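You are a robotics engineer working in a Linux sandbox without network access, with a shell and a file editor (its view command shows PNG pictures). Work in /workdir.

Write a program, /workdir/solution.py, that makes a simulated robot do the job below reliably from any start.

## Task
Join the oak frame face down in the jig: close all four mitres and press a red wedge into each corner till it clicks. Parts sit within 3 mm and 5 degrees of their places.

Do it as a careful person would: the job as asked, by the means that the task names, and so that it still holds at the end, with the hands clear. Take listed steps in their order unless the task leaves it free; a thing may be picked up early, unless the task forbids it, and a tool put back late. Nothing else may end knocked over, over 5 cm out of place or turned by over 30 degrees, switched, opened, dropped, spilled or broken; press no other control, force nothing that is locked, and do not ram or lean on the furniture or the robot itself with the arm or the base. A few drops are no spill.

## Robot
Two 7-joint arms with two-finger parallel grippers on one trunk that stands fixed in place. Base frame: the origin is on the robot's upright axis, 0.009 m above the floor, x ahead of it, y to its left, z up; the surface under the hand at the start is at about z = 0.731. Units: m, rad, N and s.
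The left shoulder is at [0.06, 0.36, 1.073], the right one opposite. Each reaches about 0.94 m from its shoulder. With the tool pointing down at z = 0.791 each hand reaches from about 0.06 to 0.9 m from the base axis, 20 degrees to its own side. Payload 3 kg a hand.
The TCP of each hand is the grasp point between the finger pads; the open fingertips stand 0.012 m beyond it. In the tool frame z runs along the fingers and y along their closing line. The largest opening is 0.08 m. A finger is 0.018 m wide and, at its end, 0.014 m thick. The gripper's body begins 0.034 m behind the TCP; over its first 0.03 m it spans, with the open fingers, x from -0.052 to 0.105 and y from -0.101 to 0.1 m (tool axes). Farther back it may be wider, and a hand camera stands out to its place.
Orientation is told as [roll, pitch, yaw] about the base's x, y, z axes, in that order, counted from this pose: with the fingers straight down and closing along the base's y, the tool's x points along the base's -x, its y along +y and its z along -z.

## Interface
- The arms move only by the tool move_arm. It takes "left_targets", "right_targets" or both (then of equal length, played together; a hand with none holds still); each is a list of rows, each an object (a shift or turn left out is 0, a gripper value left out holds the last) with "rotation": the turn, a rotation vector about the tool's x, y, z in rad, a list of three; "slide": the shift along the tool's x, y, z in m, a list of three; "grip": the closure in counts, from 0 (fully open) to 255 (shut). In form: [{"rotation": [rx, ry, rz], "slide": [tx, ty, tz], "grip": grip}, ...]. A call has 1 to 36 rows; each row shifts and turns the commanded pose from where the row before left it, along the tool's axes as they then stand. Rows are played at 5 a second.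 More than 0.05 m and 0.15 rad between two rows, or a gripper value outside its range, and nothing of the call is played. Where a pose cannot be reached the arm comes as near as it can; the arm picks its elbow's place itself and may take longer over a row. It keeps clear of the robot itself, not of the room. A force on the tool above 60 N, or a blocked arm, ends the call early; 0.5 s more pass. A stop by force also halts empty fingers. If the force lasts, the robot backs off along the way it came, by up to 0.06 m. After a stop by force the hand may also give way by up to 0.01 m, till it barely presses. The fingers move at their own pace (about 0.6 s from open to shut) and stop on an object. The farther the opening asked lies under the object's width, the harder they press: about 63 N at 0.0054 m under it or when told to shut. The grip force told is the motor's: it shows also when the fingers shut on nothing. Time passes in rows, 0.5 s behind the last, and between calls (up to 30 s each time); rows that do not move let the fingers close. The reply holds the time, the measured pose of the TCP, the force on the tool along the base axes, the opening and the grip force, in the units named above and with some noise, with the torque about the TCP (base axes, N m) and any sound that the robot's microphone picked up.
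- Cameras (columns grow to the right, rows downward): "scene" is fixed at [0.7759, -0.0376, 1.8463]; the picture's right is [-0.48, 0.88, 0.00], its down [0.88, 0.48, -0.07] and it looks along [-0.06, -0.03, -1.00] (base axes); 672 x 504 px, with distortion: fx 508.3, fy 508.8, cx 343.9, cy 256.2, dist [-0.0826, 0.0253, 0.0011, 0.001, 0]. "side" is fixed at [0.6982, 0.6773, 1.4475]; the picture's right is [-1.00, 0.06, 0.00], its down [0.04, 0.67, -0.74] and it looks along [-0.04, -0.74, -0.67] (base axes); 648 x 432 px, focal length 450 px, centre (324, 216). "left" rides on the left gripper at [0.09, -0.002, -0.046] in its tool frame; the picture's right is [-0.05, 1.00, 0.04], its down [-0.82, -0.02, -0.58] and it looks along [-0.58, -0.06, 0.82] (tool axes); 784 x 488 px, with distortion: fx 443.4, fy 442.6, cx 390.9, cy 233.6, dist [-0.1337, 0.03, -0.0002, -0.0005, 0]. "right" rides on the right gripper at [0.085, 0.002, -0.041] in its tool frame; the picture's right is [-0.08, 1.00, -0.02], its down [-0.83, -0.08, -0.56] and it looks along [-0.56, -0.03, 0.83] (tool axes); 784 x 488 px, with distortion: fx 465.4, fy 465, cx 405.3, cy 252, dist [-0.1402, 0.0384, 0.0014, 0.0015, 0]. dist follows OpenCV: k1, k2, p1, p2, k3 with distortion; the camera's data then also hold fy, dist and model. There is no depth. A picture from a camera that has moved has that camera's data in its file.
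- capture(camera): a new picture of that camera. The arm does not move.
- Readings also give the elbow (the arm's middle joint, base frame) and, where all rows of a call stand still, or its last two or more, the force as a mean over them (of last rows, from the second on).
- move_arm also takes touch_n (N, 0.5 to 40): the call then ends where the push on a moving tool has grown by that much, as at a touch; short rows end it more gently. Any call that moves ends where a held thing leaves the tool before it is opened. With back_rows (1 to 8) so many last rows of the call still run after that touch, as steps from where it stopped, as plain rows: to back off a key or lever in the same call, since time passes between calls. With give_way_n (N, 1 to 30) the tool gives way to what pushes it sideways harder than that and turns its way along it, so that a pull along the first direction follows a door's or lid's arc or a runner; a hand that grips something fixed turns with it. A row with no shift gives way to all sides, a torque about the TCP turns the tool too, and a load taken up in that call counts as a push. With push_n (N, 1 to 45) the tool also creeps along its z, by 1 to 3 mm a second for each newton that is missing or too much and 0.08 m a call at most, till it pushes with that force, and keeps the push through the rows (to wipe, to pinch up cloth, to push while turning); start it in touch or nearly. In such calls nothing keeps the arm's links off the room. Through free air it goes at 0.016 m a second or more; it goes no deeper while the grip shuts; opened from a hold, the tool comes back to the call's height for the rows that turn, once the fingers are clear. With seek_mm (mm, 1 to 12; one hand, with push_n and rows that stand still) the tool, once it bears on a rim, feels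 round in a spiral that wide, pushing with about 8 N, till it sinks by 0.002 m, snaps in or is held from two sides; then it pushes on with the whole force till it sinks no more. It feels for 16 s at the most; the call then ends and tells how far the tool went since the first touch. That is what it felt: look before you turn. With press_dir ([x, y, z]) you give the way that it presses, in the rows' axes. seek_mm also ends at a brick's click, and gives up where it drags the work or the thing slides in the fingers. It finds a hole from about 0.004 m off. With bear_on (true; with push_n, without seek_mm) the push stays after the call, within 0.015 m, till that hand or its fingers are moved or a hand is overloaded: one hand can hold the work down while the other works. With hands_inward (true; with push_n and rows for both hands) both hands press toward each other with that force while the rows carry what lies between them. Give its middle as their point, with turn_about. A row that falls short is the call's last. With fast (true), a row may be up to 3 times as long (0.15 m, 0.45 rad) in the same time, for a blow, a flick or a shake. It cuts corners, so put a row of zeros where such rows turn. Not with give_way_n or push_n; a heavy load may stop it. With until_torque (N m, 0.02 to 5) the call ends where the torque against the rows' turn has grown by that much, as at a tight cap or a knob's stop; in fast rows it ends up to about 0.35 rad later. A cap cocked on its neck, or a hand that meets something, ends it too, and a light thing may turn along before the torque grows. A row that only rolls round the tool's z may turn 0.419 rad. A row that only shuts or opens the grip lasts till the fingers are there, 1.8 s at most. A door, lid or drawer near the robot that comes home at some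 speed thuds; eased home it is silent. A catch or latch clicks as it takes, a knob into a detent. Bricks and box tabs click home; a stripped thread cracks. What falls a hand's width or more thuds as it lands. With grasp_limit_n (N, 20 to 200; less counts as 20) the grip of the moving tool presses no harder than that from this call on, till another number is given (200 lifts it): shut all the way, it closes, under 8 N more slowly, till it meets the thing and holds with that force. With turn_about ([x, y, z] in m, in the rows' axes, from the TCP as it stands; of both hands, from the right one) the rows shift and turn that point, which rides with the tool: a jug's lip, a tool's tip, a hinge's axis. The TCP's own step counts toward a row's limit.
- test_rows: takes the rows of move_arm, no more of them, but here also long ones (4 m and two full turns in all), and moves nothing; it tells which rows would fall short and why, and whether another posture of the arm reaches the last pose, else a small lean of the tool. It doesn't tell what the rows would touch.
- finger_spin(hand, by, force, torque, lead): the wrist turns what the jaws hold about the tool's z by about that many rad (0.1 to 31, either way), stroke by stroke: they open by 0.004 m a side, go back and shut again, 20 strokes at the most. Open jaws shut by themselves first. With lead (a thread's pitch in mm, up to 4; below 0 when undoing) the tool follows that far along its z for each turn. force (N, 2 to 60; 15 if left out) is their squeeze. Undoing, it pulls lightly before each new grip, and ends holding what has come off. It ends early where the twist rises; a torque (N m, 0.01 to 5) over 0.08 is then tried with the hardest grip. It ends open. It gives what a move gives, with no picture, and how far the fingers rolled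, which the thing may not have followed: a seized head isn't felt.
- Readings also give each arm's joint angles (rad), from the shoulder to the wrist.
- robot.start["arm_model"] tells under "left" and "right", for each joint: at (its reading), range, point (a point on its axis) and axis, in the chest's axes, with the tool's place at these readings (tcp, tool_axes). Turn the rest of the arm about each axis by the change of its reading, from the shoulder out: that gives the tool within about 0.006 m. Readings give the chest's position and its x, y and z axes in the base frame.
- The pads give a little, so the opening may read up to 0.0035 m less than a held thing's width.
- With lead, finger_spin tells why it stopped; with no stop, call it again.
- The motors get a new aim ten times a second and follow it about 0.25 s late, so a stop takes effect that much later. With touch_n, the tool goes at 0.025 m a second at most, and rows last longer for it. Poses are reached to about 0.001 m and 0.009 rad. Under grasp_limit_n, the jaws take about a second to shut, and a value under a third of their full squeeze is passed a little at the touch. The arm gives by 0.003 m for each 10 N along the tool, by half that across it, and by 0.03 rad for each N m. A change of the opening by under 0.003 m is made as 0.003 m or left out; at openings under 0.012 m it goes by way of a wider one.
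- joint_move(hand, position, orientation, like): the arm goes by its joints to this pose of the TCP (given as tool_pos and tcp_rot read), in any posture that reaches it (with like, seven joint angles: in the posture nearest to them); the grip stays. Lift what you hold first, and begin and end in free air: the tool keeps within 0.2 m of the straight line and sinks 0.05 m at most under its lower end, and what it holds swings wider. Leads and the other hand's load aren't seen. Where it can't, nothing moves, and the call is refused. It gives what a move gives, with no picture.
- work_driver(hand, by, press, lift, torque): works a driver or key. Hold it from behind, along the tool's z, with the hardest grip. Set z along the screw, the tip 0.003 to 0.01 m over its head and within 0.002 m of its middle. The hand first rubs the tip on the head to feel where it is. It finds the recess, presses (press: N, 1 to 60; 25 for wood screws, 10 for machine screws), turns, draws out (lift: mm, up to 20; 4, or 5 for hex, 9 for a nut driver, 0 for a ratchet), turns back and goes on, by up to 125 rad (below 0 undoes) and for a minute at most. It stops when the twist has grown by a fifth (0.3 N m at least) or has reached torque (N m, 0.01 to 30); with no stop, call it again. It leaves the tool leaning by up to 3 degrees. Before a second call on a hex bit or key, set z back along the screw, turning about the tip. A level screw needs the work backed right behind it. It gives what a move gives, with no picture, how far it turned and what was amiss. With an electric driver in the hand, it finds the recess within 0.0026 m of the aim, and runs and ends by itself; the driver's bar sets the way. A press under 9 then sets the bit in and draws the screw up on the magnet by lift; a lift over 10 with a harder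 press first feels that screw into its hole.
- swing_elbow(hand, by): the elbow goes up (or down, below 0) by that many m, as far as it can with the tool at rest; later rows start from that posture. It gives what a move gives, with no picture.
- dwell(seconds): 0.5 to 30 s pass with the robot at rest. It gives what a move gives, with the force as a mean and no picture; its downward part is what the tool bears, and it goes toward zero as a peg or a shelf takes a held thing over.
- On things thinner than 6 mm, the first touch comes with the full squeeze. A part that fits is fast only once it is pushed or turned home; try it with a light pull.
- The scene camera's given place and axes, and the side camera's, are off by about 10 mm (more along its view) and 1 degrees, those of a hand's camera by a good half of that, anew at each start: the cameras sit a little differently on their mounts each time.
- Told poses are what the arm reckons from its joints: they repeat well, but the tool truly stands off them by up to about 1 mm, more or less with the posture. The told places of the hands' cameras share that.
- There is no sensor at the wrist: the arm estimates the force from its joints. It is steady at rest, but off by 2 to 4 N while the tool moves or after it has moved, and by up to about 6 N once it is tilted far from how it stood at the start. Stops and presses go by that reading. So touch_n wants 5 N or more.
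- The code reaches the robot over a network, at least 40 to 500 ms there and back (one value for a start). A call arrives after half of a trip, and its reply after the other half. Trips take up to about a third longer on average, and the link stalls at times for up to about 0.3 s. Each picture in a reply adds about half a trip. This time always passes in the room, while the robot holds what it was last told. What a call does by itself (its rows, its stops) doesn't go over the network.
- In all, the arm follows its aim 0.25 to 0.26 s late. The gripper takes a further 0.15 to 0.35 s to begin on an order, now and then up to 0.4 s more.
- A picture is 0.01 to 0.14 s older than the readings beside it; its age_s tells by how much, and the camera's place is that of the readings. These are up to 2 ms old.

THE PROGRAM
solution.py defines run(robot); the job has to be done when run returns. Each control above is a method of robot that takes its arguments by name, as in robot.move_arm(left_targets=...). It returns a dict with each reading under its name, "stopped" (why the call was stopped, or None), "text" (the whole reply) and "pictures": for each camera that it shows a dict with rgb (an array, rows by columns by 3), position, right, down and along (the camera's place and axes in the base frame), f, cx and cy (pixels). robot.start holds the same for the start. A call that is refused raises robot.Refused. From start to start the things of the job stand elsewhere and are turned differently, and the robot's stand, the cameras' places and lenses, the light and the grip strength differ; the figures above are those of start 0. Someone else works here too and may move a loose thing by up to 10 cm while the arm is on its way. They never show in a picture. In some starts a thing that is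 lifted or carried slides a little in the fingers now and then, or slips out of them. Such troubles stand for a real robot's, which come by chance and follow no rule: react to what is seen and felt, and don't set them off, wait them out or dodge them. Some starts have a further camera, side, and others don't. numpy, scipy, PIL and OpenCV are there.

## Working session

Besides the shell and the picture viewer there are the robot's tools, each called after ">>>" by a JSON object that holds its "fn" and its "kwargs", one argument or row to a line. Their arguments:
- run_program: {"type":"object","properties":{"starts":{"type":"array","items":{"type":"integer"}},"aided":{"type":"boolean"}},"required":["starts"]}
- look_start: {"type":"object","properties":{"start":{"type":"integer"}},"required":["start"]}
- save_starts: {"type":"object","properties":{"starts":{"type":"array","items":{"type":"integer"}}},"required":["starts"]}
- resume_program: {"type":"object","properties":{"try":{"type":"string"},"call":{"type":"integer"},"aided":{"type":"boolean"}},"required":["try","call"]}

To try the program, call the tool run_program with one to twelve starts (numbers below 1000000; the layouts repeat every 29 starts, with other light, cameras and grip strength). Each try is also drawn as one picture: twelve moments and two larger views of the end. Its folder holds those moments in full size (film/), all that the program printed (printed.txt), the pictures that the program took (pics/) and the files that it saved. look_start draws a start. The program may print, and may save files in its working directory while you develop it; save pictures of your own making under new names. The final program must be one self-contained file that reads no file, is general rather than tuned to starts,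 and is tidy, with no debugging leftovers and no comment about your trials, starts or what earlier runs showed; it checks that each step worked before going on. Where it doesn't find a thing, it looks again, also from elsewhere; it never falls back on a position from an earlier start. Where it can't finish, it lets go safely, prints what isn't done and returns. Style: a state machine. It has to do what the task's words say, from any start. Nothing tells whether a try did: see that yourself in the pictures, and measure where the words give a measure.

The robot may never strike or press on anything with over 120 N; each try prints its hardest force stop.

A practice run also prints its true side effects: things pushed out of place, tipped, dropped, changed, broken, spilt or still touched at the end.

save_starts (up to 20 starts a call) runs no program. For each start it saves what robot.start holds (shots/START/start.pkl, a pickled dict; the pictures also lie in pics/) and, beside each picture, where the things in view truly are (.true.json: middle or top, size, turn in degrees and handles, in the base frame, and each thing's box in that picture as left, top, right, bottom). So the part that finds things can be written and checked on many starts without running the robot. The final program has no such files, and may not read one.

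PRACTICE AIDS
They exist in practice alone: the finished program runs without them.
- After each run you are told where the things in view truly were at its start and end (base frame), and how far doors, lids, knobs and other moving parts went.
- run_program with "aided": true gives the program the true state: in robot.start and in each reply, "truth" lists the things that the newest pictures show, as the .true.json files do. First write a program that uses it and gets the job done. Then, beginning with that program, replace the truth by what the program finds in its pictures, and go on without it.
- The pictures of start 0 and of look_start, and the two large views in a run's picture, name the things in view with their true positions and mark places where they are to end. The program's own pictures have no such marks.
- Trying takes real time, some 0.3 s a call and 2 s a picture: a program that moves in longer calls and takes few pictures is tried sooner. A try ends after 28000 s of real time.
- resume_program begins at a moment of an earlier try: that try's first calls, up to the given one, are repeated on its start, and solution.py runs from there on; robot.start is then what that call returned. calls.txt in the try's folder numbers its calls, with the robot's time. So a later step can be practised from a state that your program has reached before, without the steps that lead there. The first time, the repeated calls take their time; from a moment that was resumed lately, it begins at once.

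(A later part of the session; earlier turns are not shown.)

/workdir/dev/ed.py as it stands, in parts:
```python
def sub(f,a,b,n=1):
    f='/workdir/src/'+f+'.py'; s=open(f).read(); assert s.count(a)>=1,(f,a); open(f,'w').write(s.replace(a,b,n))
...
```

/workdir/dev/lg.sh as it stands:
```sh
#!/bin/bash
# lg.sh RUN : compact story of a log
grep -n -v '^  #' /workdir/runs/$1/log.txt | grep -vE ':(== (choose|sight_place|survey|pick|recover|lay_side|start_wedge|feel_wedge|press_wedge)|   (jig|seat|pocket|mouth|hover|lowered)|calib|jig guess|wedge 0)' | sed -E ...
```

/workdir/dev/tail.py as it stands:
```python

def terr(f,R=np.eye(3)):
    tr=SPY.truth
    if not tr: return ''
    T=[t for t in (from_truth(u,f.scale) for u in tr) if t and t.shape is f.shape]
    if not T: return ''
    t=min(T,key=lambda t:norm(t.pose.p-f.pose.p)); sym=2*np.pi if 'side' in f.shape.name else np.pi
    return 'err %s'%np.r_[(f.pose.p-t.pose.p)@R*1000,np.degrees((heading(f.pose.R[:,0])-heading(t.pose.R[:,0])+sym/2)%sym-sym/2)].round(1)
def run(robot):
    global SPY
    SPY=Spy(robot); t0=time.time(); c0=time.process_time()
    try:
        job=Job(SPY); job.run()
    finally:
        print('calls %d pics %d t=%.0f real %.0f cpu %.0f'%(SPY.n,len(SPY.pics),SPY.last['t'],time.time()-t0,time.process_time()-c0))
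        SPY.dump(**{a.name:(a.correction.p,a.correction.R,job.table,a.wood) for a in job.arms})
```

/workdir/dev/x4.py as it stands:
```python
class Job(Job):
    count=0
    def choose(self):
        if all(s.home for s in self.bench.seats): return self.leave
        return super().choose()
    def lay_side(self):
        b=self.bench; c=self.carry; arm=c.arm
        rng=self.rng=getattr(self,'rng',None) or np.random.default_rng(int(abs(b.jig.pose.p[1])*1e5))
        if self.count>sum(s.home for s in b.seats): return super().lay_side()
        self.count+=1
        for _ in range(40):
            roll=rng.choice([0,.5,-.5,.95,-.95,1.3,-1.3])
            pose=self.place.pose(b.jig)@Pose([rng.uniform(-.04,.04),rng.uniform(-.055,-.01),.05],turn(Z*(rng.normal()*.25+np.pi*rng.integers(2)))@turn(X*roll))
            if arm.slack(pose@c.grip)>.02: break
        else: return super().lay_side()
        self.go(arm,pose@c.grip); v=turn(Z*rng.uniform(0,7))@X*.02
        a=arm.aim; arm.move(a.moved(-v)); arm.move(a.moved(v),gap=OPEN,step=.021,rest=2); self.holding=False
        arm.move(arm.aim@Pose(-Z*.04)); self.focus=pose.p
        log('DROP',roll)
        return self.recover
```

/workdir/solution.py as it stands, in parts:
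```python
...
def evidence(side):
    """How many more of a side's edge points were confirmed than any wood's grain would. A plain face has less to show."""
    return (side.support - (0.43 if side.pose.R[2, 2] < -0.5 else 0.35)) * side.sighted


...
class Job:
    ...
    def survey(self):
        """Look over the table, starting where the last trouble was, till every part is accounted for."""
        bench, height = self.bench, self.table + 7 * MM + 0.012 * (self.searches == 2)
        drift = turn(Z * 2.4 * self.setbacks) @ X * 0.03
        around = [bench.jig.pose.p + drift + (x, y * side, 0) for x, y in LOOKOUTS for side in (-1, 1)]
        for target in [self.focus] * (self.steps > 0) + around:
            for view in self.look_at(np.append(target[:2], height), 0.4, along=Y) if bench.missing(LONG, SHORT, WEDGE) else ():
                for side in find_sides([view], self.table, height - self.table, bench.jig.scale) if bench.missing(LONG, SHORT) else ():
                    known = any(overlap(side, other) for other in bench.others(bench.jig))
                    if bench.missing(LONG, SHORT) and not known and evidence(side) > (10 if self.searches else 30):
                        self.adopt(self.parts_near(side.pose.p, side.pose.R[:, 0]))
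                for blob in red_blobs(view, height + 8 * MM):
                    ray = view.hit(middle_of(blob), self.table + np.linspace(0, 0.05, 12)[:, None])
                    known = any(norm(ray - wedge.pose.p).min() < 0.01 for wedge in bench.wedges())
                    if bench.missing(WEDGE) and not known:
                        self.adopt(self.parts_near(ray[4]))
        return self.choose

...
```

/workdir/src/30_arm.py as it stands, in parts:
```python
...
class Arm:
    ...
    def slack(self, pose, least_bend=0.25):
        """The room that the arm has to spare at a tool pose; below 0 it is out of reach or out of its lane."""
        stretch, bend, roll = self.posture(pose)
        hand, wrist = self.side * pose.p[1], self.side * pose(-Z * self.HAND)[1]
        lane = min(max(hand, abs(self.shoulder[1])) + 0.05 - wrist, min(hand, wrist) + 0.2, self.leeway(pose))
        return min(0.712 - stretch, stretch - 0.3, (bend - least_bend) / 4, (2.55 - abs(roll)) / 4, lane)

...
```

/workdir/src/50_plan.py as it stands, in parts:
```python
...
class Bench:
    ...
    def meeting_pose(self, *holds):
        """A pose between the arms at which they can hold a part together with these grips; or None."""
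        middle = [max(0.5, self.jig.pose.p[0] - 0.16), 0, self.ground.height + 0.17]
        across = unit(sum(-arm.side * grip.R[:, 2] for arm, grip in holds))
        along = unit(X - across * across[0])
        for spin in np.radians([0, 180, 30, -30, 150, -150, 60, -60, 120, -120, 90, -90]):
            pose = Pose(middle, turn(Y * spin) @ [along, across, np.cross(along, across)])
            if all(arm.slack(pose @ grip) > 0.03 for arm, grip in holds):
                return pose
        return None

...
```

```bash
cd /workdir/dev && export OMP_NUM_THREADS=1 OPENBLAS_NUM_THREADS=1; cat ed.py; python - <<'EOF'
from ed import *
sub('50_plan',"if all(arm.slack(pose @ grip) > 0.03 for arm, grip in holds):","if all(arm.slack(pose @ grip) > 0.03 and (pose @ grip).R[2, 2] < 0.3 for arm, grip in holds):")
EOF
python z9.py 2>&1 | cut -c1-200; grep -n "hand_over" ../runs/026_start1/log.txt; sed -n 325,372p ../runs/026_start1/log.txt | cut -c1-260
```

```text
def sub(f,a,b,n=1):
    f='/workdir/src/'+f+'.py'; s=open(f).read(); assert s.count(a)>=1,(f,a); open(f,'w').write(s.replace(a,b,n))
def between(f,a,z,b):
    f='/workdir/src/'+f+'.py'; s=open(f).read(); i=s.index(a); j=s.index(z,i+1); open(f,'w').write(s[:i]+b+s[j:])
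jig p=[611.15 -40.52 763.15] rpy=[  0.06   0.09 176.4 ] s=0.9379 sup=0.00 [True, False, False, True]
short side p=[902.58 -42.67 759.06] rpy=[179.98   0.   -73.04] s=0.9379 sup=0.00 (-2, np.float64(0.0003490658503988442)) 0
0 0 [(np.float64(0.43), np.float64(0.0), 90), (np.float64(0.43), np.float64(-0.03), -90), (np.float64(0.43), np.float64(-0.06), 90), (np.float64(0.43), np.float64(0.06), -90), (np.float64(0.4), np.flo
None 0.12778806686401367
0
long side p=[ 653.03 -166.35  775.34] rpy=[ 83.03  -4.16 148.56] s=0.9379 sup=0.00 (-1, np.float64(0.12164944886400475)) 0
220 156 [(np.float64(0.43), np.float64(0.0), 90), (np.float64(0.43), np.float64(-0.03), -90), (np.float64(0.43), np.float64(-0.06), 90), (np.float64(0.43), np.float64(0.06), -90), (np.float64(0.4), np
('right', array([0.5 , 0.  , 0.92]), array([0.49, 0.12, 0.76])) 0.1824345588684082
32
jig p=[671.46 -72.03 763.47] rpy=[  0.03   0.03 103.46] s=1.0277 sup=0.00 [True, True, True, False]
short side p=[642.45  83.06 767.67] rpy=[  90.      0.   -175.12] s=1.0277 sup=0.00 (-1, np.float64(0.0)) 0
240 106 [(np.float64(0.49), np.float64(0.0), -90), (np.float64(0.46), np.float64(0.0), -90), (np.float64(0.49), np.float64(-0.06), -90), (np.float64(0.46), np.float64(-0.06), 90), (np.float64(0.43), n
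('left', array([0.51, 0.  , 0.92]), array([0.43, 0.09, 0.76])) 0.3538074493408203
22
357:== hand_over
  #264 t=411.6 join r 0  p [743.3 -32.8 948.6] r [ -0.29  28.82 -90.01] F [-1.0, 0.3, 0.2] E [ 310. -265. 1261.] gap 79.9 0N  
  #265 t=412.4 move r 1  p [743.2 -32.7 948.4] r [ -0.17  28.82 -89.9 ] F [-1.15, 0.38, 0.19] E [ 310. -265. 1261.] gap 79.9 0N  
  #266 capture right -> pic 55
  #267 t=413.9 join r 0  p [657.   17.4 941.8] r [  0.11  28.76 -90.01] F [-0.9, -1.1, 0.7] E [ 265. -254. 1304.] gap 79.9 0N  
  #268 t=414.7 move r 1  p [657.2  17.6 941.6] r [  0.    28.76 -90.01] F [-0.46, -1.05, 0.56] E [ 265. -254. 1304.] gap 79.9 0N  
  #269 capture right -> pic 56
   adopt short side p=[705.65  32.76 761.43] rpy=[90.   -0.   -7.99] s=0.9848 sup=0.67 err [-0.4 -0.2  0.4  0. ]
== choose
== pick
   plan left short side p=[705.65  32.76 761.43] rpy=[90.   -0.   -7.99] s=0.9848 sup=0.67 grip [-47.27   8.06   0.  ] [-90.  -0.   0.] [31.67 41.67] short side p=[546.65   0.   913.41] rpy=[ 37.43  29.36 -12.96] s=0.9848 sup=0.67
  #270 t=431.7 join r 0  p [ 558.3 -108.6 1028.7] r [  9.85  16.5  -58.61] F [-1.0, 0.0, 0.2] E [ 143. -325. 1387.] gap 79.9 0N  
  #271 t=434.1 join r 0  p [ 459.9 -233.7 1115.7] r [  8.48   4.7  -29.79] F [-1.4, -0.7, 0.4] E [  -7. -350. 1393.] gap 79.9 0N  
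  #272 t=435.7 join r 0  p [ 360.7 -360.1 1202.6] r [ 0.11 -0.17  0.11] F [-1.5, -1.2, 0.5] E [-116. -360. 1348.] gap 79.9 0N  
  #273 t=437.1 join l 0  p [ 460.8  280.9 1105. ] r [-13.12   7.79  28.99] F [0.3, 1.3, -1.3] E [  -9.  345. 1392.] gap 37.0 0N  
  #274 t=438.7 join l 0  p [ 560.6  202.  1007.5] r [-16.27  26.41  56.21] F [-0.8, 1.7, 0.8] E [ 139.  346. 1390.] gap 37.0 0N  
  #275 t=440.3 join l 0  p [660.4 123.1 909.4] r [ 0.23 45.66 89.78] F [0.3, 0.5, -1.5] E [ 282.  344. 1312.] gap 37.0 0N  
  #276 t=441.1 move l 1  p [660.4 123.1 909.3] r [ 0.11 45.66 89.78] F [0.37, 0.32, -1.39] E [ 282.  344. 1312.] gap 37.0 0N  
  #277 capture left -> pic 57
  #278 t=442.7 join l 0  p [740.1  83.2 917.8] r [ 0.   45.89 89.78] F [-0.5, 2.2, -0.8] E [ 329.  340. 1257.] gap 37.0 0N  
  #279 t=443.5 move l 1  p [740.2  83.4 917.7] r [-0.11 46.01 89.78] F [-0.45, 2.13, -0.86] E [ 329.  340. 1258.] gap 37.0 0N  
  #280 capture left -> pic 58
  #281 t=445.0 join l 0  p [713.3  68.7 890.8] r [-17.7   25.1   53.11] F [0.0, 2.0, -0.9] E [ 323.  331. 1264.] gap 37.0 0N  
  #282 t=446.5 join l 0  p [686.4  54.  862.6] r [-13.87   6.19  23.89] F [1.5, 1.0, 0.6] E [ 326.  326. 1259.] gap 37.0 0N  
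  #283 t=448.0 join l 0  p [658.7  39.5 835.1] r [ 0.    0.   -8.02] F [1.7, 1.5, -1.5] E [ 340.  325. 1237.] gap 37.0 0N  
  #284 t=449.6 move l 3  p [658.8  39.8 834.9] r [ 0.    0.   -8.02] F [1.56, 1.71, -1.34] E [ 340.  325. 1237.] gap 31.8 0N  
  #285 t=450.3 move l 1  p [658.8  39.7 835. ] r [ 0.    0.   -8.02] F [1.59, 1.74, -1.29] E [ 340.  325. 1237.] gap 31.8 0N  
  #286 capture left -> pic 59
   hover 0.56 short side p=[705.53  32.66 760.98] rpy=[90.16  0.05 -8.15] s=0.9858 sup=0.56 err [-0.5 -0.3 -0.  -0.1]
  #287 t=451.8 move l 3  p [658.7  39.5 795.5] r [ 0.    0.   -8.02] F [0.5, 0.4, -1.2] E [ 351.  319. 1216.] gap 31.8 0N  
  #288 t=454.7 move l 12 {'touch_n': 8} p [659.3  39.2 769.1] r [ 0.    0.   -8.02] F [1.2, 2.0, -0.4] E [ 357.  315. 1201.] gap 31.8 0N  
   lowered [ 0.56 -0.14  0.02] [-0.17 -0.03  0.13]
  #289 t=456.3 move l 3  p [659.3  39.3 769. ] r [ 0.    0.   -8.02] F [1.14, 2.01, -0.19] E [ 357.  315. 1201.] gap 20.7 59N  
== hand_over
  #290 t=458.9 move l 10 {'touch_n': 15} p [658.5  39.1 793.2] r [ 0.    0.11 -8.02] F [0.3, 2.1, -4.6] E [ 351.  318. 1216.] gap 20.7 60N  
  #291 t=460.5 move l 5  p [659.4  39.8 890.6] r [ 0.    0.11 -8.02] F [0.6, -0.6, -3.6] E [ 323.  329. 1264.] gap 20.7 59N  
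  #292 t=462.5 join l 0  p [585.   27.  937.9] r [-25.38  14.44  -6.47] F [3.2, 1.5, -4.4] E [ 270.  325. 1321.] gap 20.7 59N  
  #293 t=464.3 join l 0  p [511.7  15.1 985. ] r [-52.43  29.34 -13.12] F [-0.3, 1.7, -2.7] E [ 238.  330. 1345.] gap 0.0 45N stopped (left hand): the held thing left the tool; the commanded pose is now the measured one {'heard': 'thud'}
!! the left arm stopped on its way
== recover
  #294 t=465.5 move l 3  p [511.7  15.1 984.9] r [-52.43  29.34 -13.01] F [-0.3, 1.65, -2.84] E [ 238.  330. 1345.] gap 0.0 44N  
  #295 t=467.1 move l 3  p [511.7  15.1 984.9] r [-52.43  29.34 -13.01] F [-0.28, 1.63, -2.86] E [ 238.  330. 1345.] gap 31.8 0N  
  #296 t=468.3 move l 3  p [ 511.6   15.6 1014.8] r [-52.31  29.28 -13.01] F [0.4, 0.6, -3.4] E [ 224.  331. 1354.] gap 31.8 0N  
  #297 t=469.9 join l 0  p [ 550.1  -35.3 1009. ] r [-38.39 -11.92 -39.71] F [0.7, 1.3, -2.7] E [ 235.  318. 1345.] gap 31.8 0N  
  #298 t=471.5 join l 0  p [ 588.6  -85.1 1003.3] r [ -2.12 -24.01 -88.81] F [0.1, 3.2, -1.6] E [ 270.  310. 1318.] gap 31.8 0N  
  #299 t=473.4 join l 0  p [ 626.2 -135.6  996.7] r [  17.88    0.8  -134.42] F [-0.9, 1.0, -0.2] E [ 323.  296. 1256.] gap 31.8 0N  
  #300 t=475.5 join l 0  p [ 664.2 -186.1  991.4] r [  0.23  28.71 179.91] F [-1.6, 0.6, -1.1] E [ 358.  244. 1141.] gap 31.8 0N  
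  #301 t=476.3 move l 1  p [ 664.1 -186.   991.5] r [   0.29   28.71 -180.02] F [-1.45, 0.59, -1.06] E [ 358.  244. 1141.] gap 31.8 0N  
  #302 capture left -> pic 60
```

```bash
cd /workdir && grep -h '^!!' runs/02[0-6]_*/log.txt | cut -c1-150 | sort | uniq -c | sort -rn | head -30; dev/lg.sh 025_start588 150 | grep -vE 'adopt|press|proud' | head -70
```

```text
     21 !! a wedge did not click
     10 !! the fingers met something beside the long side
      9 !! no short side is in sight and within reach
      8 !! no long side is in sight and within reach
      7 !! the short side is not where it was
      7 !! the right arm stopped on its way
      5 !! the left arm stopped on its way
      4 !! the long side is not where it was
      2 !! the right hand could not rise
      2 !! the left hand could not rise
      2 !! the fingers missed the short side
      1 !! the wedge does not go into its pocket
      1 !! the short side does not lie true in its seat
      1 !! the pocket is not where it should be
      1 !! the left hand stopped on its way down
      1 !! the fingers missed the long side
      1 !! the fingers met something beside the short side
1:== find_jig
9:== calibrate
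75:== fit_jig
158: plan right long side p=[776.1 -406.2 765.0] rpy=[-0. -0. -158.3] sup=0.7 grip [-14.6 -3.4 12. ] [0. -0. 0.] [38.3 38.3] long side p=[0. 0.6 1.0] 
172:!! the fingers met something beside the long side
200: plan right long side p=[742.5 83.0 765.7] rpy=[-0. 0. 9.8] sup=0.5 grip [-50.2 -3.4 14.0] [0. -16.0 0. ] [38.3 38.3] long side p=[0. 0. 0.] rpy=[
227: held 0.5 [-0.1 -0.1 1.7 ] [-0.2 0.2 -0.2] err [0.7 -0.4 -1.7 -0.4]
228: SLID
234: pushed [-0.1 -2.0 0.2] 2.61690528818319
263: plan left short side p=[723.4 220.7 765.8] rpy=[-0. -0. 30.9] sup=0.7 grip [14.6 -3.4 12. ] [0. -0. 0.] [38.3 38.3] short side p=[0. 0. 0.] rpy=[
280: held 0.7 [0.2 0.2 -0.5] [0.3 -0.3 -0.1] err [-0.1 -0.6 -0.2 -0.3]
286: pushed [0.5 -2.0 0.7 ] 2.41690528818405
318: plan right short side p=[744.6 153.6 765.8] rpy=[-0. -0. 11.9] sup=0.6 grip [-17.9 -3.4 14.0] [0. -16.0 0. ] [38.3 38.3] short side p=[0. 0. 0.] 
346: held 0.5 [-0.0 -0.3 0.4] [-0.2 -0.0 -0.1] err [0. 0.1 0.6 -0.4]
352: pushed [0.5 -1.0 0.6] 2.416905288184103
370: plan right long side p=[796.1 -350.0 764.5] rpy=[-0. -0. -159.3] sup=0.6 grip [29.3 -3.4 12. ] [0. -0. 0.] [38.3 38.3] long side p=[0. 0. 0.] rpy
388: held 0.6 [-0.3 0.2 0.3] [0.0 0.0 0.2] err [0.2 -0.4 0.4 0.5]
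394: pushed [-0.0 -1.2 0.3] 2.616905288184487
411: plan right wedge p=[832.6 -481.0 755.1] rpy=[-0.5 59.5 -69.1] sup=0.6 grip [-9.6 0. 10.3] [0. -59.5 0. ] [22.4 22.4] wedge p=[514.2 -1.4 753.5] r
423:== lay_aside
431: heldw err [-0.5 -1.1 1.1 7. ]
458: plan right wedge p=[512.7 -1.0 751.8] rpy=[0. -0. 84.2] sup=0.5 grip [0. -6.2 12.6 ] [10. -0. 0.] [29.5 29.5] wedge p=[-0. 0.0 2.7] rpy=[0. 0. 18
475: heldw err [-0. 0.6 -2.4 0.4]
504: plan right wedge p=[837.3 -259.0 751.1] rpy=[0. 0. 149.7] sup=0.6 grip [0. -1.8 12.5] [-10. -0. 0.] [23.5 29.5] wedge p=[0.0 0. 2.7] rpy=[0. 0. 1
521: heldw err [0.2 0.7 0.5 -0.2]
553: plan left wedge p=[771.3 283.2 760.6] rpy=[0. -0. 71.4] sup=0.7 grip [0. 0. 10.7] [-0. -0. 0.] [29.5 29.5] wedge p=[-0.0 -0. 2.7] rpy=[0. 0. 0.] 
570: heldw err [0.5 -0.2 -0.5 -0.2]
587: plan left wedge p=[849.1 207.0 760.6] rpy=[0. -0. 85.9] sup=0.6 grip [0. 1.8 10.5] [-10. -0. 0.] [29.5 29.5] wedge p=[514.2 0. 751.7] rpy=[0. 0. 
598:== lay_aside
604:!! the left arm stopped on its way
637: plan right wedge p=[586.1 -19.7 755.5 ] rpy=[37.3 90. 152.3] sup=0.7 grip [-9.4 0. 7.3] [0. -52. 0.] [22.4 22.4] wedge p=[511.3 0. 755.0] rpy=[0.
659:== lay_aside
666: heldw err [-0.4 0.7 0.3 89.2]
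694: plan right wedge p=[510.3 -0.2 750.1] rpy=[0. 0. -0.6] sup=0.6 grip [0. 0. 10.7] [-0. -0. 0.] [29.5 29.5] wedge p=[0. -0.0 2.7] rpy=[0. 0. 0.] su
711: heldw err [-0.7 -0. -0. 89.8]
717: SEEK [-1.2 -0.1 -0.8]
762:!! a wedge did not click
780: plan right long side p=[688.5 -113.7 769.8] rpy=[-0.1 -0.1 -82.5] sup=0.0 grip [-27.6 -3.4 13.1] [0. 8.0 -0. ] [38.3 38.3] long side p=[513.5 0. 
799:== lay_aside
807: held 0.5 [-0.4 -0.1 0.7 ] [-0.1 -0.0 -0.2] err [0.1 0.2 -1. -0.3]
840: plan right wedge p=[516.7 91.7 759.8] rpy=[180. -0. 135.] sup=0.5 grip [12.5 0. -10.7] [0. 180. -0.] [18.8 22.4] wedge p=[513.4 -238.5 753.5] rpy
851:== lay_aside
858: heldw err [0.8 0.4 1.4 88.2]
876: plan left wedge p=[516.8 -94.1 759.8] rpy=[0. -0. 45.] sup=0.5 grip [-12.5 0. 10.7] [0. 0. -0.] [18.8 22.4] wedge p=[513.4 238.5 753.5] rpy=[0. -
898:== lay_aside
905: heldw err [-0.1 2.9 -0.5 -17. ]
924: plan right long side p=[513.8 -1.2 756.2 ] rpy=[-0. -0. 90.] sup=0.5 grip [-27.6 -3.4 13.1] [0. 8.0 -0. ] [38.3 38.3] long side p=[0. 0. 0.] rpy=
946: held 0.6 [-0.7 -0.2 0.2] [-0.1 -0.2 -0.3 ] err [0.8 0.3 -0.5 -0.6]
952: pushed [0.0 -1.3 0.7] 2.61690528818374
971: plan right wedge p=[512.8 -235.8 750.2] rpy=[-180. -0. 90.6] sup=0.6 grip [0. 4.6 -12.6] [-160. 0. 0.] [29.5 23.5] wedge p=[513.4 -2.9 753.6] rpy
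982:== lay_aside
990: heldw err [-0.8 -0.3 0.5 -65.8]
1008: plan left wedge p=[513.4 -2.7 750.7] rpy=[90. 0. 0.2] sup=0.6 grip [0. 11.9 9.3] [-52. -0. 0.] [23.5 29.5] wedge p=[510.5 0. 753.6] rpy=[22.9 0.
1029:== lay_aside
1037: heldw err [0.4 -0.1 -0.1 -2.9]
1039:!! the left hand stopped on its way down
1081: plan left wedge p=[512.2 240.7 752.0] rpy=[0. -0. 106.2] sup=0.6 grip [0. -1.8 10.5] [10. -0. 0.] [29.5 29.5] wedge p=[-0.0 -0. 2.7] rpy=[0. 0. 
1098: heldw 
1129: plan right wedge p=[412.7 -18.0 751.7 ] rpy=[0. -0. 132.3] sup=0.7 grip [0. 0. 10.7] [-0. -0. 0.] [29.5 29.5] wedge p=[0. -0.0 2.7] rpy=[0. 0. 1
1150:!! the right arm stopped on its way
1184: plan left wedge p=[449.5 -14.0 751.0] rpy=[-90. 0. 166.7] sup=0.5 grip [0. -13.1 5.1] [52. -0. 0.] [25.9 25.9] wedge p=[510.3 0. 753.6] rpy=[-22
1209:== lay_aside
1216: heldw err [-0.1 -0.5 -0.5 -2.1]
1248: plan right wedge p=[512.8 0.6 751.9] rpy=[0. -0. 96.4] sup=0.7 grip [0. 4. 10.7] [-0. -0. 0.] [29.5 29.5] wedge p=[0. -0.0 2.7] rpy=[0. 0. 180.]
1268:!! the right arm stopped on its way
1301: plan left wedge p=[633.6 -82.8 751.1] rpy=[-90. -0. 111.1] sup=0.6 grip [0. -11.3 8.3] [70. -0. 0.] [23.5 29.5] wedge p=[510.4 0. 753.6] rpy=[-2
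1323:== lay_aside
1330: heldw err [-0. -0.2 0.5 -2.2]
1361: plan right wedge p=[512.9 -0.5 751.6 ] rpy=[0. 0. 89.1] sup=0.7 grip [12.5 0. 10.7] [0. -0. 0.] [22.4 22.4] wedge p=[-0. -0.0 2.7] rpy=[0. 0. 0.
1385: heldw err [-0.5 0. 0.9 1. ]
```

```bash
cd /workdir && grep -c 'fingers met' runs/02[0-6]_*/log.txt | grep -v ':0'; f=runs/025_start588/log.txt; (sed -n '166,172p;600,604p;1035,1039p;1144,1150p;1262,1268p' $f) | cut -c1-250; dev/lg.sh 025_start588 150 | grep -vE 'adopt|press|proud' | tail -n +71 | head -30
```

```text
runs/020_start306/log.txt:9
runs/025_start583/log.txt:1
runs/025_start588/log.txt:1
  #141 t=218.3 move r 1  p [ 787.8 -398.2  832.4] r [ 0.    0.   21.72] F [0.35, 0.06, 0.1] E [ 353. -349. 1218.] gap 38.3 0N  
  #142 capture right -> pic 34
   hover 0.64 long side p=[ 776.03 -406.03  764.4 ] rpy=[  -0.05   -0.02 -158.37] s=0.9819 sup=0.68 err [ 0.  -0.  -0.6 -0.4]
  #143 t=220.4 move r 2  p [ 788.  -397.6  802.6] r [-0.11  0.   21.72] F [0.3, -0.1, 0.1] E [ 360. -349. 1201.] gap 38.3 0N  
  #144 t=223.1 move r 11 {'touch_n': 8} p [ 787.9 -397.7  787.8] r [ 0.11  0.   21.72] F [-0.3, 0.4, 2.1] E [ 364. -350. 1193.] gap 38.3 0N stopped in row 9 (right hand): TOUCH 
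   lowered [-0.52 -0.26 11.4 ] [0.07 0.01 0.08]
!! the fingers met something beside the long side
  #452 t=759.5 move l 2  p [847.  207.1 825.2] r [-0.17 -9.97 -3.78] F [1.1, 0.2, -1.9] E [ 376.  341. 1152.] gap 18.5 49N  
  #453 t=761.7 join l 0  p [736.8 138.6 825.4] r [  2.69  -1.78 -62.62] F [-1.2, -0.2, 0.1] E [ 347.  334. 1227.] gap 18.5 49N  
  #454 t=764.0 join l 0  p [626.3  69.  825.5] r [  -2.52   -2.01 -121.07] F [1.8, 1.2, -0.6] E [ 322.  326. 1265.] gap 18.5 49N  
  #455 t=766.7 join l 0  p [516.6  -0.2 825.1] r [  -0.11   -9.8  -179.79] F [0.1, 1.7, -0.5] E [ 310.  315. 1279.] gap 0.0 38N stopped (left hand): the held thing left the tool; the commanded pose is now the measured one 
!! the left arm stopped on its way
  #764 t=1306.2 move l 1  p [517.8   0.1 841.1] r [  -0.11  -29.22 -179.79] F [0.32, 0.08, 0.3] E [ 335.  316. 1244.] gap 18.2 49N  
  #765 capture left -> pic 129
   heldw err [ 0.4 -0.1 -0.1 -2.9]
  #766 t=1308.2 move l 3  p [517.5   0.1 792.7] r [  -0.11  -29.28 -179.79] F [0.7, 1.6, -0.6] E [ 348.  310. 1218.] gap 0.0 35N stopped in row 3 (left hand): the held thing left the tool; the commanded pose is now the measured one 
!! the left hand stopped on its way down
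  #843 t=1438.7 move r 12 {'touch_n': 8} p [412.6 -17.9 762.2] r [-0.11  0.23 42.28] F [-0.6, -1.5, 0.8] E [ 218. -209. 1316.] gap 29.4 0N  
   lowered [-0.45  0.07 -0.11] [-0.23  0.1   0.34]
  #844 t=1440.6 move r 3  p [412.6 -18.  762.3] r [-0.11  0.17 41.83] F [-0.7, -1.38, 0.49] E [ 218. -209. 1316.] gap 18.5 50N  
== start_wedge
  #845 t=1442.3 move r 4  p [412.7 -18.2 824.4] r [-0.11  0.17 41.71] F [0.2, -0.8, -0.4] E [ 186. -240. 1350.] gap 18.5 49N  
  #846 t=1443.8 join r 0  p [461.5 -43.7 825.2] r [-0.11  0.17 43.77] F [2.4, -2.5, -1.8] E [ 204. -247. 1343.] gap 0.0 35N stopped (right hand): the held thing left the tool; the commanded pose is now the measured one 
!! the right arm stopped on its way
  #932 t=1581.0 move r 11 {'touch_n': 8} p [509.3   0.6 762. ] r [-0.11  0.23  5.9 ] F [0.9, 0.1, 0.4] E [ 254. -201. 1282.] gap 30.0 0N  
   lowered [-0.03  0.66 -0.09] [-0.13  0.21 -0.03]
  #933 t=1583.0 move r 3  p [509.3   0.6 762.3] r [-0.11  0.23  5.9 ] F [0.93, 0.08, 0.5] E [ 254. -201. 1282.] gap 18.5 49N  
== start_wedge
  #934 t=1584.7 move r 4  p [508.9  -0.1 823.7] r [-0.11  0.11  5.9 ] F [1.1, 0.0, -1.5] E [ 229. -222. 1316.] gap 18.5 48N  
  #935 t=1586.8 join r 0  p [ 598.9 -100.1  831.2] r [ 0.11  0.17 28.19] F [1.1, -0.9, 1.3] E [ 266. -266. 1309.] gap 0.0 38N stopped (right hand): the held thing left the tool; the commanded pose is now the measured one 
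!! the right arm stopped on its way
1391: SEEK [0.9 1.0 2.3]
1392:!! the wedge does not go into its pocket
1400: heldw err [-0.1 -2.4 1.7 12.7]
1444: plan right wedge p=[510.7 -0.3 750.5] rpy=[0. -0. 74.0] sup=0.6 grip [0. 4. 10.7] [-0. -0. 0.] [29.5 29.5] wedge p=[-0. -0.0 2.7] rpy=[0. 0. 180
1462: heldw err [-0.5 0.1 0. 0.2]
1531:== check_frame
1544:== leave
```

```bash
cd /workdir/dev && export OMP_NUM_THREADS=1 OPENBLAS_NUM_THREADS=1; python - <<'EOF'
from ed import *
sub('60_job',"evidence(side) > (10 if self.searches else 30)","evidence(side) > (12 if self.steps else 30)")
EOF
cd /workdir; cat src/*.py dev/head.py dev/x4.py dev/tail.py > solution.py; python -m py_compile solution.py
```

```text
(no output)
```

>>> {"fn": "run_program", "kwargs": {
  "starts": [1,4,14,16],
  "aided": true
}}

```text
start 1: the program ran to its end; ended at 2854 s after 1370 calls; force stops 0; side effects: none; picture: runs/027_start1/film.png
truly, at the start (base frame, m): frame jig middle [0.707, -0.12, 0.756], turned 89.0 degrees; long oak side middle [0.723, 0.27, 0.763], turned -18.0 degrees; short oak side middle [0.765, -0.406, 0.763], turned 162.0 degrees; long oak side middle [0.733, 0.162, 0.763], turned 163.0 degrees; short oak side middle [0.728, -0.465, 0.763], turned -35.0 degrees; red corner wedge middle [0.642, -0.322, 0.759], turned -39.0 degrees; red corner wedge middle [0.622, -0.352, 0.759], turned -89.0 degrees; red corner wedge middle [0.636, -0.504, 0.759], turned -18.0 degrees; red corner wedge middle [0.631, -0.406, 0.759], turned -39.0 degrees; long side board middle [0.743, 0.19, 0.748], turned -97.0 degrees; short side board middle [0.692, -0.426, 0.748], turned -110.0 degrees
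truly, at the end (base frame, m): 
pick: the fingers missed the short side
lay_side: it found no way there; nothing moved
recover: the left hand stopped on its way down
hand_over: the left hand could not rise
pick: the long side is not where it was
choose: no short side is in sight and within reach
choose: no short side is in sight and within reach
choose: no short side is in sight and within reach
choose: no short side is in sight and within reach
Not done: the short side at (-92, 0) mm in the jig; the wedge at (95, 70) mm in the jig; the wedge at (95, -70) mm in the jig; the wedge at (-95, 70) mm in the jig; the wedge at (-95, -70) mm in the jig
calls 1369 pics 287 t=2854 real 2483 cpu 1193

start 4: the program ran to its end; ended at 973 s after 612 calls; force stops 0; side effects: none; picture: runs/027_start4/film.png
truly, at the start (base frame, m): frame jig middle [0.611, -0.04, 0.761], turned -4.0 degrees; long oak side middle [0.515, 0.294, 0.769], turned 1.0 degrees; short oak side middle [0.698, -0.287, 0.769], turned -171.0 degrees; long oak side middle [0.557, 0.203, 0.769], turned 29.0 degrees; short oak side middle [0.753, -0.391, 0.769], turned 6.0 degrees; red corner wedge middle [0.555, -0.223, 0.765], turned 153.0 degrees; red corner wedge middle [0.707, -0.234, 0.765], turned -64.0 degrees; red corner wedge middle [0.56, -0.354, 0.765], turned -142.0 degrees; red corner wedge middle [0.541, -0.444, 0.765], turned -137.0 degrees; long side board middle [0.555, 0.277, 0.754], turned -98.0 degrees; short side board middle [0.658, -0.342, 0.754], turned -92.0 degrees
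truly, at the end (base frame, m): frame jig middle [0.611, -0.04, 0.761], turned -4.0 degrees; long oak side middle [0.615, 0.023, 0.772], turned 176.0 degrees; short oak side middle [0.697, -0.045, 0.772], turned 86.0 degrees; long oak side middle [0.607, -0.103, 0.772], turned -4.0 degrees; short oak side middle [0.524, -0.034, 0.772], turned -94.0 degrees; red corner wedge middle [0.555, -0.223, 0.765], turned 153.0 degrees; red corner wedge middle [0.707, -0.234, 0.765], turned -64.0 degrees; red corner wedge middle [0.56, -0.354, 0.765], turned -142.0 degrees; red corner wedge middle [0.541, -0.444, 0.765], turned -137.0 degrees
Not done: the wedge at (95, 70) mm in the jig; the wedge at (95, -70) mm in the jig; the wedge at (-95, 70) mm in the jig; the wedge at (-95, -70) mm in the jig
calls 612 pics 110 t=973 real 775 cpu 206

start 14: the program ran to its end; ended at 5548 s after 2576 calls; force stops 0; side effects: none; picture: runs/027_start14/film.png
truly, at the start (base frame, m): frame jig middle [0.672, -0.071, 0.762], turned -76.0 degrees; long oak side middle [0.654, 0.277, 0.77], turned -62.0 degrees; short oak side middle [0.81, -0.281, 0.769], turned 33.0 degrees; long oak side middle [0.555, 0.111, 0.77], turned -165.0 degrees; short oak side middle [0.755, -0.439, 0.769], turned -10.0 degrees; red corner wedge middle [0.623, -0.43, 0.764], turned 74.0 degrees; red corner wedge middle [0.698, -0.342, 0.764], turned -3.0 degrees; red corner wedge middle [0.705, -0.479, 0.764], turned -84.0 degrees; red corner wedge middle [0.645, -0.475, 0.764], turned -55.0 degrees; long side board middle [0.624, 0.207, 0.754], turned -86.0 degrees; short side board middle [0.728, -0.374, 0.753], turned -93.0 degrees
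truly, at the end (base frame, m): frame jig middle [0.672, -0.071, 0.762], turned -76.0 degrees; long oak side middle [0.739, -0.054, 0.775], turned 104.0 degrees; short oak side middle [0.694, -0.163, 0.775], turned 14.0 degrees; long oak side middle [0.824, -0.006, 0.76], turned 103.0 degrees; short oak side middle [0.649, 0.022, 0.775], turned -166.0 degrees; red corner wedge middle [0.623, -0.43, 0.764], turned 74.0 degrees; red corner wedge middle [0.698, -0.342, 0.764], turned -3.0 degrees; red corner wedge middle [0.705, -0.479, 0.764], turned -84.0 degrees; red corner wedge middle [0.645, -0.475, 0.764], turned -55.0 degrees
pick: the fingers missed the short side
pick: the short side is not where it was
pick: the long side is not where it was
choose: no long side is in sight and within reach
choose: no long side is in sight and within reach
pick: the long side is not where it was
choose: no long side is in sight and within reach
choose: no long side is in sight and within reach
pick: the long side is not where it was
choose: no long side is in sight and within reach
choose: no long side is in sight and within reach
choose: no long side is in sight and within reach
choose: no long side is in sight and within reach
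Not done: the long side at (0, 67) mm in the jig; the wedge at (95, 70) mm in the jig; the wedge at (95, -70) mm in the jig; the wedge at (-95, 70) mm in the jig; the wedge at (-95, -70) mm in the jig
calls 2576 pics 524 t=5548 real 5039 cpu 2355

start 16: the program ran to its end; ended at 887 s after 523 calls; force stops 0; side effects: none; picture: runs/027_start16/film.png
truly, at the start (base frame, m): frame jig middle [0.571, -0.202, 0.744], turned 13.0 degrees; long oak side middle [0.73, -0.482, 0.752], turned -25.0 degrees; short oak side middle [0.737, -0.409, 0.752], turned 1.0 degrees; long oak side middle [0.614, 0.09, 0.752], turned 155.0 degrees; short oak side middle [0.71, 0.179, 0.752], turned -7.0 degrees; red corner wedge middle [0.767, 0.04, 0.747], turned -121.0 degrees; red corner wedge middle [0.73, -0.579, 0.737], turned 29.0 degrees; red corner wedge middle [0.822, 0.102, 0.747], turned 45.0 degrees; red corner wedge middle [0.573, -0.565, 0.747], turned 120.0 degrees; short side board middle [0.721, 0.104, 0.735], turned 62.0 degrees; long side board middle [0.676, -0.473, 0.735], turned 109.0 degrees
truly, at the end (base frame, m): frame jig middle [0.571, -0.202, 0.744], turned 13.0 degrees; long oak side middle [0.587, -0.272, 0.757], turned 13.0 degrees; short oak side middle [0.474, -0.224, 0.757], turned -77.0 degrees; long oak side middle [0.555, -0.131, 0.757], turned -167.0 degrees; short oak side middle [0.667, -0.179, 0.757], turned 103.0 degrees; red corner wedge middle [0.767, 0.04, 0.747], turned -121.0 degrees; red corner wedge middle [0.73, -0.579, 0.737], turned 29.0 degrees; red corner wedge middle [0.822, 0.102, 0.747], turned 45.0 degrees; red corner wedge middle [0.573, -0.565, 0.747], turned 120.0 degrees
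Not done: the wedge at (95, 70) mm in the jig; the wedge at (95, -70) mm in the jig; the wedge at (-95, 70) mm in the jig; the wedge at (-95, -70) mm in the jig
calls 523 pics 93 t=887 real 721 cpu 200
```

```bash
cd /workdir; dev/lg.sh 027_start1 190 | grep -v 'adopt wedge' | head -60; echo; dev/lg.sh 027_start14 190 | grep -v 'adopt wedge' | head -70
```

```text
1:== find_jig
9:== calibrate
79:== fit_jig
102: adopt short side p=[765.6 -405.1 762.8] rpy=[-0. 0. 162.4] sup=0.7 err [0.6 0.9 -0.1 0.4]
103: adopt short side p=[728.4 -464.4 763.5] rpy=[0. -0. -34.9] sup=0.7 err [0.4 0.5 0.5 0.1]
154: adopt long side p=[733.0 161.1 764.3] rpy=[-0. 0. 163.2] sup=0.7 err [0. -0.9 1.4 0.2]
155: adopt short side p=[749.9 158.1 789.4 ] rpy=[107.9 0.3 -16.6] sup=0.4 err [-15. 564.2 26.4 -178.7]
165: adopt long side p=[722.8 269.8 763.3] rpy=[0. -0. -18.4] sup=0.7 err [-0.2 -0.1 0.4 -0.5]
168: plan left short side p=[749.9 158.1 789.4 ] rpy=[107.9 0.3 -16.6] sup=0.4 grip [-47.3 8.0 0. ] [-90. -0. 0.] [31.7 41.7] short side p=[546.3 0. 913.4] rpy=[37.4 29.3 -12.9] sup=0.4
181:!! the fingers missed the short side
197: plan left long side p=[722.8 269.8 763.3] rpy=[0. -0. -18.4] sup=0.7 grip [50.7 -3.4 14.0] [0. 16.0 -0. ] [38.6 38.6] long side p=[0. 1.4 2.0] rpy=[-6.8 0. 0. ] sup=0.7
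214:!! it found no way there; nothing moved
223: held 0.7 [-0.4 0.2 -1.1] [0.2 -0.4 0.5] err [0.1 -0.3 -0.1 0.7]
224: SLID
226:!! the left hand stopped on its way down
252: adopt long side p=[721.1 265.7 763.9] rpy=[-0. -0. -15.6] sup=0.6 err [0.1 -0.3 0.9 0.3]
256: plan left long side p=[721.1 265.7 763.9] rpy=[-0. -0. -15.6] sup=0.6 grip [31.2 -3.4 13.1] [0. 8.0 -0. ] [38.6 38.6] long side p=[0. 3.6 4.4] rpy=[-16.0 0. 0. ] sup=0.6
273: held 0.6 [-0.0 0.2 -0.3] [-0.1 -0.3 0.3] err [-0.4 -0.5 -0.7 -0.1]
279: pushed [-0.0 -6.2 -0.6] 7.50176970131873
308: plan right short side p=[728.4 -464.4 763.5] rpy=[0. -0. -34.9] sup=0.7 grip [-14.8 -3.4 12. ] [0. -0. 0.] [38.6 38.6] short side p=[0. 0. 0.] rpy=[0. 0. 0.] sup=0.7
328:DROP -0.5
406: adopt short side p=[758.1 67.6 751.8] rpy=[-180. 0. 176.2] sup=0.6 err [0.1 0.6 -2.2 0.2]
409: plan left short side p=[758.1 67.6 751.8] rpy=[-180. 0. 176.2] sup=0.6 grip [-14.8 -0. -15.4] [0.0 0. 0. ] [45.5 55.5] short side p=[546.6 0. 913.4] rpy=[90. -30. 0.] sup=0.6
434:== hand_over
437:!! the left hand could not rise
568: adopt long side p=[733.4 495.3 756.5] rpy=[106.9 0.0 -1.7] sup=0.4 
569: adopt long side p=[721.2 486.9 785.5] rpy=[106.7 -1.8 -2.2] sup=0.4 
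572: plan left long side p=[721.2 486.9 785.5] rpy=[106.7 -1.8 -2.2] sup=0.4 grip [-47.3 8.0 0. ] [-90. -0. 0.] [31.7 41.7] long side p=[546.6 0. 913.4] rpy=[37.4 29.3 -12.9] sup=0.4
579:!! the long side is not where it was
684: plan right short side p=[765.6 -405.1 762.8] rpy=[-0. 0. 162.4] sup=0.7 grip [-14.8 -3.4 12. ] [0. -0. 0.] [38.6 38.6] short side p=[0. 0. 0.] rpy=[0. 0. 0.] sup=0.7
705: held 0.6 [-0.3 -0.1 -0.1] [-0.1 -0.2 -0.2] 
711: pushed [-0.1 -1.5 0.0] 2.436481752823616
741: plan left long side p=[733.0 161.1 764.3] rpy=[-0. 0. 163.2] sup=0.7 grip [-29.6 -3.4 12. ] [0. -0. 0.] [38.6 38.6] long side p=[0. 0. 0.] rpy=[0. 0. 0.] sup=0.7
759:DROP -0.9
781: adopt long side p=[635.9 -131.2 774.8] rpy=[-3.1 -4.2 98.6] sup=0.7 
888: plan right long side p=[635.9 -131.2 774.8] rpy=[-3.1 -4.2 98.6] sup=0.7 grip [29.6 -3.4 12. ] [0. -0. 0.] [38.6 38.6] long side p=[0. 0. 0.] rpy=[0. 0. 0.] sup=0.7
913: held 0.6 [0.1 0.4 0.7] [-0.1 -0. 0.2] 
919: pushed [-0.1 -1.8 0.7 ] 2.63648175282323
933:!! no short side is in sight and within reach
1072: adopt long side p=[807. 502.9 759.6] rpy=[101.6 2.2 178.6] sup=0.4 
1086:!! no short side is in sight and within reach
1118: adopt long side p=[632.9 -119.6 801.0] rpy=[89.5 -3.5 89.0] sup=0.4 
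1119: adopt long side p=[773.8 -114.4 797.3 ] rpy=[107.0 0.7 -90.5] sup=0.4 
1250: adopt long side p=[908.1 493.4 761.9] rpy=[95.3 0.0 -1.8] sup=0.4 
1263:!! no short side is in sight and within reach
1415:!! no short side is in sight and within reach
1557: adopt long side p=[842.4 495.8 761.0] rpy=[94.5 0.2 -1.7] sup=0.4 
1571:== check_frame
1585:== leave

1:== find_jig
9:== calibrate
79:== fit_jig
100: adopt short side p=[754.3 -440.1 769.3] rpy=[0. 0. -10.1] sup=0.6 err [-0.6 -1.2 0.3 -0.2]
107: adopt short side p=[810.1 -282.3 768.7] rpy=[0. -0. 32.3] sup=0.6 err [0.1 -1.3 -0.2 -0.6]
156: adopt long side p=[554.9 110.6 770.7] rpy=[-0. -0. -164.9] sup=0.6 err [-0.1 -0.4 0.8 0.1]
165: adopt long side p=[653.9 276.8 770.8] rpy=[0. -0. -61.9] sup=0.7 err [-0.1 -0.2 0.9 0. ]
179: plan left long side p=[554.9 110.6 770.7] rpy=[-0. -0. -164.9] sup=0.6 grip [49.3 -3.6 12. ] [0. -0. 0.] [39.7 39.7] long side p=[0. 0. 0.] rpy=[0. 0. 0.] sup=0.6
198:DROP -0.5
339: plan left long side p=[653.9 276.8 770.8] rpy=[0. -0. -61.9] sup=0.7 grip [54.3 -3.6 14.6] [0. 24.6 -0. ] [39.7 39.7] long side p=[0. 0. 0.] rpy=[0. 0. 0.] sup=0.7
357: held 0.4 [-0.7 -0.3 0.8] [-0.1 0.0 0.2] err [0.1 0.2 -1.8 0.3]
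363: pushed [-0.1 -1.6 -0.2] 2.54274138600169
393: plan right short side p=[754.3 -440.1 769.3] rpy=[0. 0. -10.1] sup=0.6 grip [15.4 -3.6 12. ] [0. -0. 0.] [39.7 39.7] short side p=[0. 0. 0.] rpy=[0. 0. 0.] sup=0.6
413:DROP -0.9
439: adopt short side p=[640.9 117.6 767.2] rpy=[-180. 0. -163.8] sup=0.6 err [0.9 -0.3 -2.7 -0.8]
546: plan left short side p=[640.9 117.6 767.2] rpy=[-180. 0. -163.8] sup=0.6 grip [-15.4 -0. -12. ] [0.0 0. 0. ] [46.9 56.9] short side p=[511.8 0. 919.0] rpy=[90. -30. 0.] sup=0.6
565:== hand_over
574: held 0.5 [-0.0 -0.1 -0.1] [0.0 0.1 -0.1] err [0.9 -0.7 -0.2 0.3]
581: met [0.4 -0.3 0.5]
585:== lay_aside
597: held 0.5 [-0.7 0.1 -1. ] [-0.5 -0.4 0.3 ] err [0.6 -0.8 0.8 -0.2]
598: SLID
612: adopt short side p=[491.4 -0.4 759.9] rpy=[-0. -0. -89.9] sup=0.5 err [0.4 -1.4 -0. 0.1]
755: plan left short side p=[491.4 -0.4 759.9] rpy=[-0. -0. -89.9] sup=0.5 grip [-15.4 -3.6 12. ] [0. -0. 0.] [39.7 39.7] short side p=[0. 0. 0.] rpy=[0. 0. 0.] sup=0.5
775:!! the fingers missed the short side
802: adopt short side p=[431.0 47. 759.8] rpy=[0. -0. -92.0] sup=0.5 err [1. -1. -0.2 -0. ]
906: plan right short side p=[431.0 47. 759.8] rpy=[0. -0. -92.0] sup=0.5 grip [15.4 -3.6 12. ] [0. -0. 0.] [39.7 39.7] short side p=[0. 0. 0.] rpy=[0. 0. 0.] sup=0.5
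923: held 0.6 [0.0 0.4 -0.3] [0.4 -0.2 0.2] err [0.1 -1.9 0.1 -0.4]
929: pushed [-0.4 -1.5 0.2] 2.442741386002174
943: plan right short side p=[810.1 -282.3 768.7] rpy=[0. -0. 32.3] sup=0.6 grip [-15.4 -3.6 12. ] [0. -0. 0.] [39.7 39.7] short side p=[0. 0. 0.] rpy=[0. 0. 0.] sup=0.6
962:DROP 0.9
986: adopt short side p=[762.2 -220.5 760.4] rpy=[-0. -0. -156.9] sup=0.5 err [0.2 -1.5 0.5 0.1]
1065: adopt short side p=[695.6 -243.8 793.2] rpy=[92.4 -0.7 176.8] sup=0.4 err [-66.4 -24.9 33.3 -26.2]
1083: plan right short side p=[695.6 -243.8 793.2] rpy=[92.4 -0.7 176.8] sup=0.4 grip [-50.9 9.0 0. ] [-89.1 -12.5 0. ] [32.6 42.6] short side p=[511.6 0. 919.0] rpy=[63.7 -58.1 158.2] sup=0
1094:!! the short side is not where it was
1203: adopt long side p=[747.5 571.4 768.4] rpy=[98.0 -0.2 -174.0] sup=0.4 err [-76.5 577.5 8.4 82.9]
1207: plan right short side p=[762.2 -220.5 760.4] rpy=[-0. -0. -156.9] sup=0.5 grip [15.4 -3.6 15.6 ] [0. -0. 0.] [39.7 39.7] short side p=[0. 0. 0.] rpy=[0. 0. 0.] sup=0.5
1228: held 0.6 [0.0 0.4 -0.6] [0.3 -0.4 0.2] err [-0.5 1. 0.6 -0.4]
1229: SLID
1235: pushed [0.6 -1.4 0.4] 2.442741386002245
1250: plan left long side p=[747.5 571.4 768.4] rpy=[98.0 -0.2 -174.0] sup=0.4 grip [50.9 9.0 0. ] [-89.1 12.5 0. ] [29. 42.6] long side p=[511.7 0. 919.0] rpy=[63.7 58.1 21.7] sup=0.4
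1262:!! the long side is not where it was
1376:!! no long side is in sight and within reach
1532:!! no long side is in sight and within reach
1689: adopt long side p=[766.6 572.6 767.0] rpy=[96.2 0.7 -173.9] sup=0.4 err [-57.4 578.6 7.1 83.1]
1692: plan left long side p=[766.6 572.6 767.0] rpy=[96.2 0.7 -173.9] sup=0.4 grip [50.9 12.6 0. ] [-89.1 12.5 0. ] [32.6 42.6] long side p=[511.7 0. 919.0] rpy=[51.4 29.3 12.9] sup=0.4
1699:!! the long side is not where it was
1834:!! no long side is in sight and within reach
1998:!! no long side is in sight and within reach
2133: adopt long side p=[745.4 -54.3 804.1] rpy=[93.9 -0.0 -76.7] sup=0.4 err [6.4 -0.3 29.2 179.2]
2136: plan right long side p=[745.4 -54.3 804.1] rpy=[93.9 -0.0 -76.7] sup=0.4 grip [49.3 7.8 0. ] [-90. -0. 0.] [32.6 42.6] long side p=[511.4 0. 919.0] rpy=[37.4 -29.3 -167.0] sup=0.4
2143:!! the long side is not where it was
2258:!! no long side is in sight and within reach
2395:!! no long side is in sight and within reach
2572:!! no long side is in sight and within reach
2727:!! no long side is in sight and within reach
2876:== check_frame
2889:== leave
```

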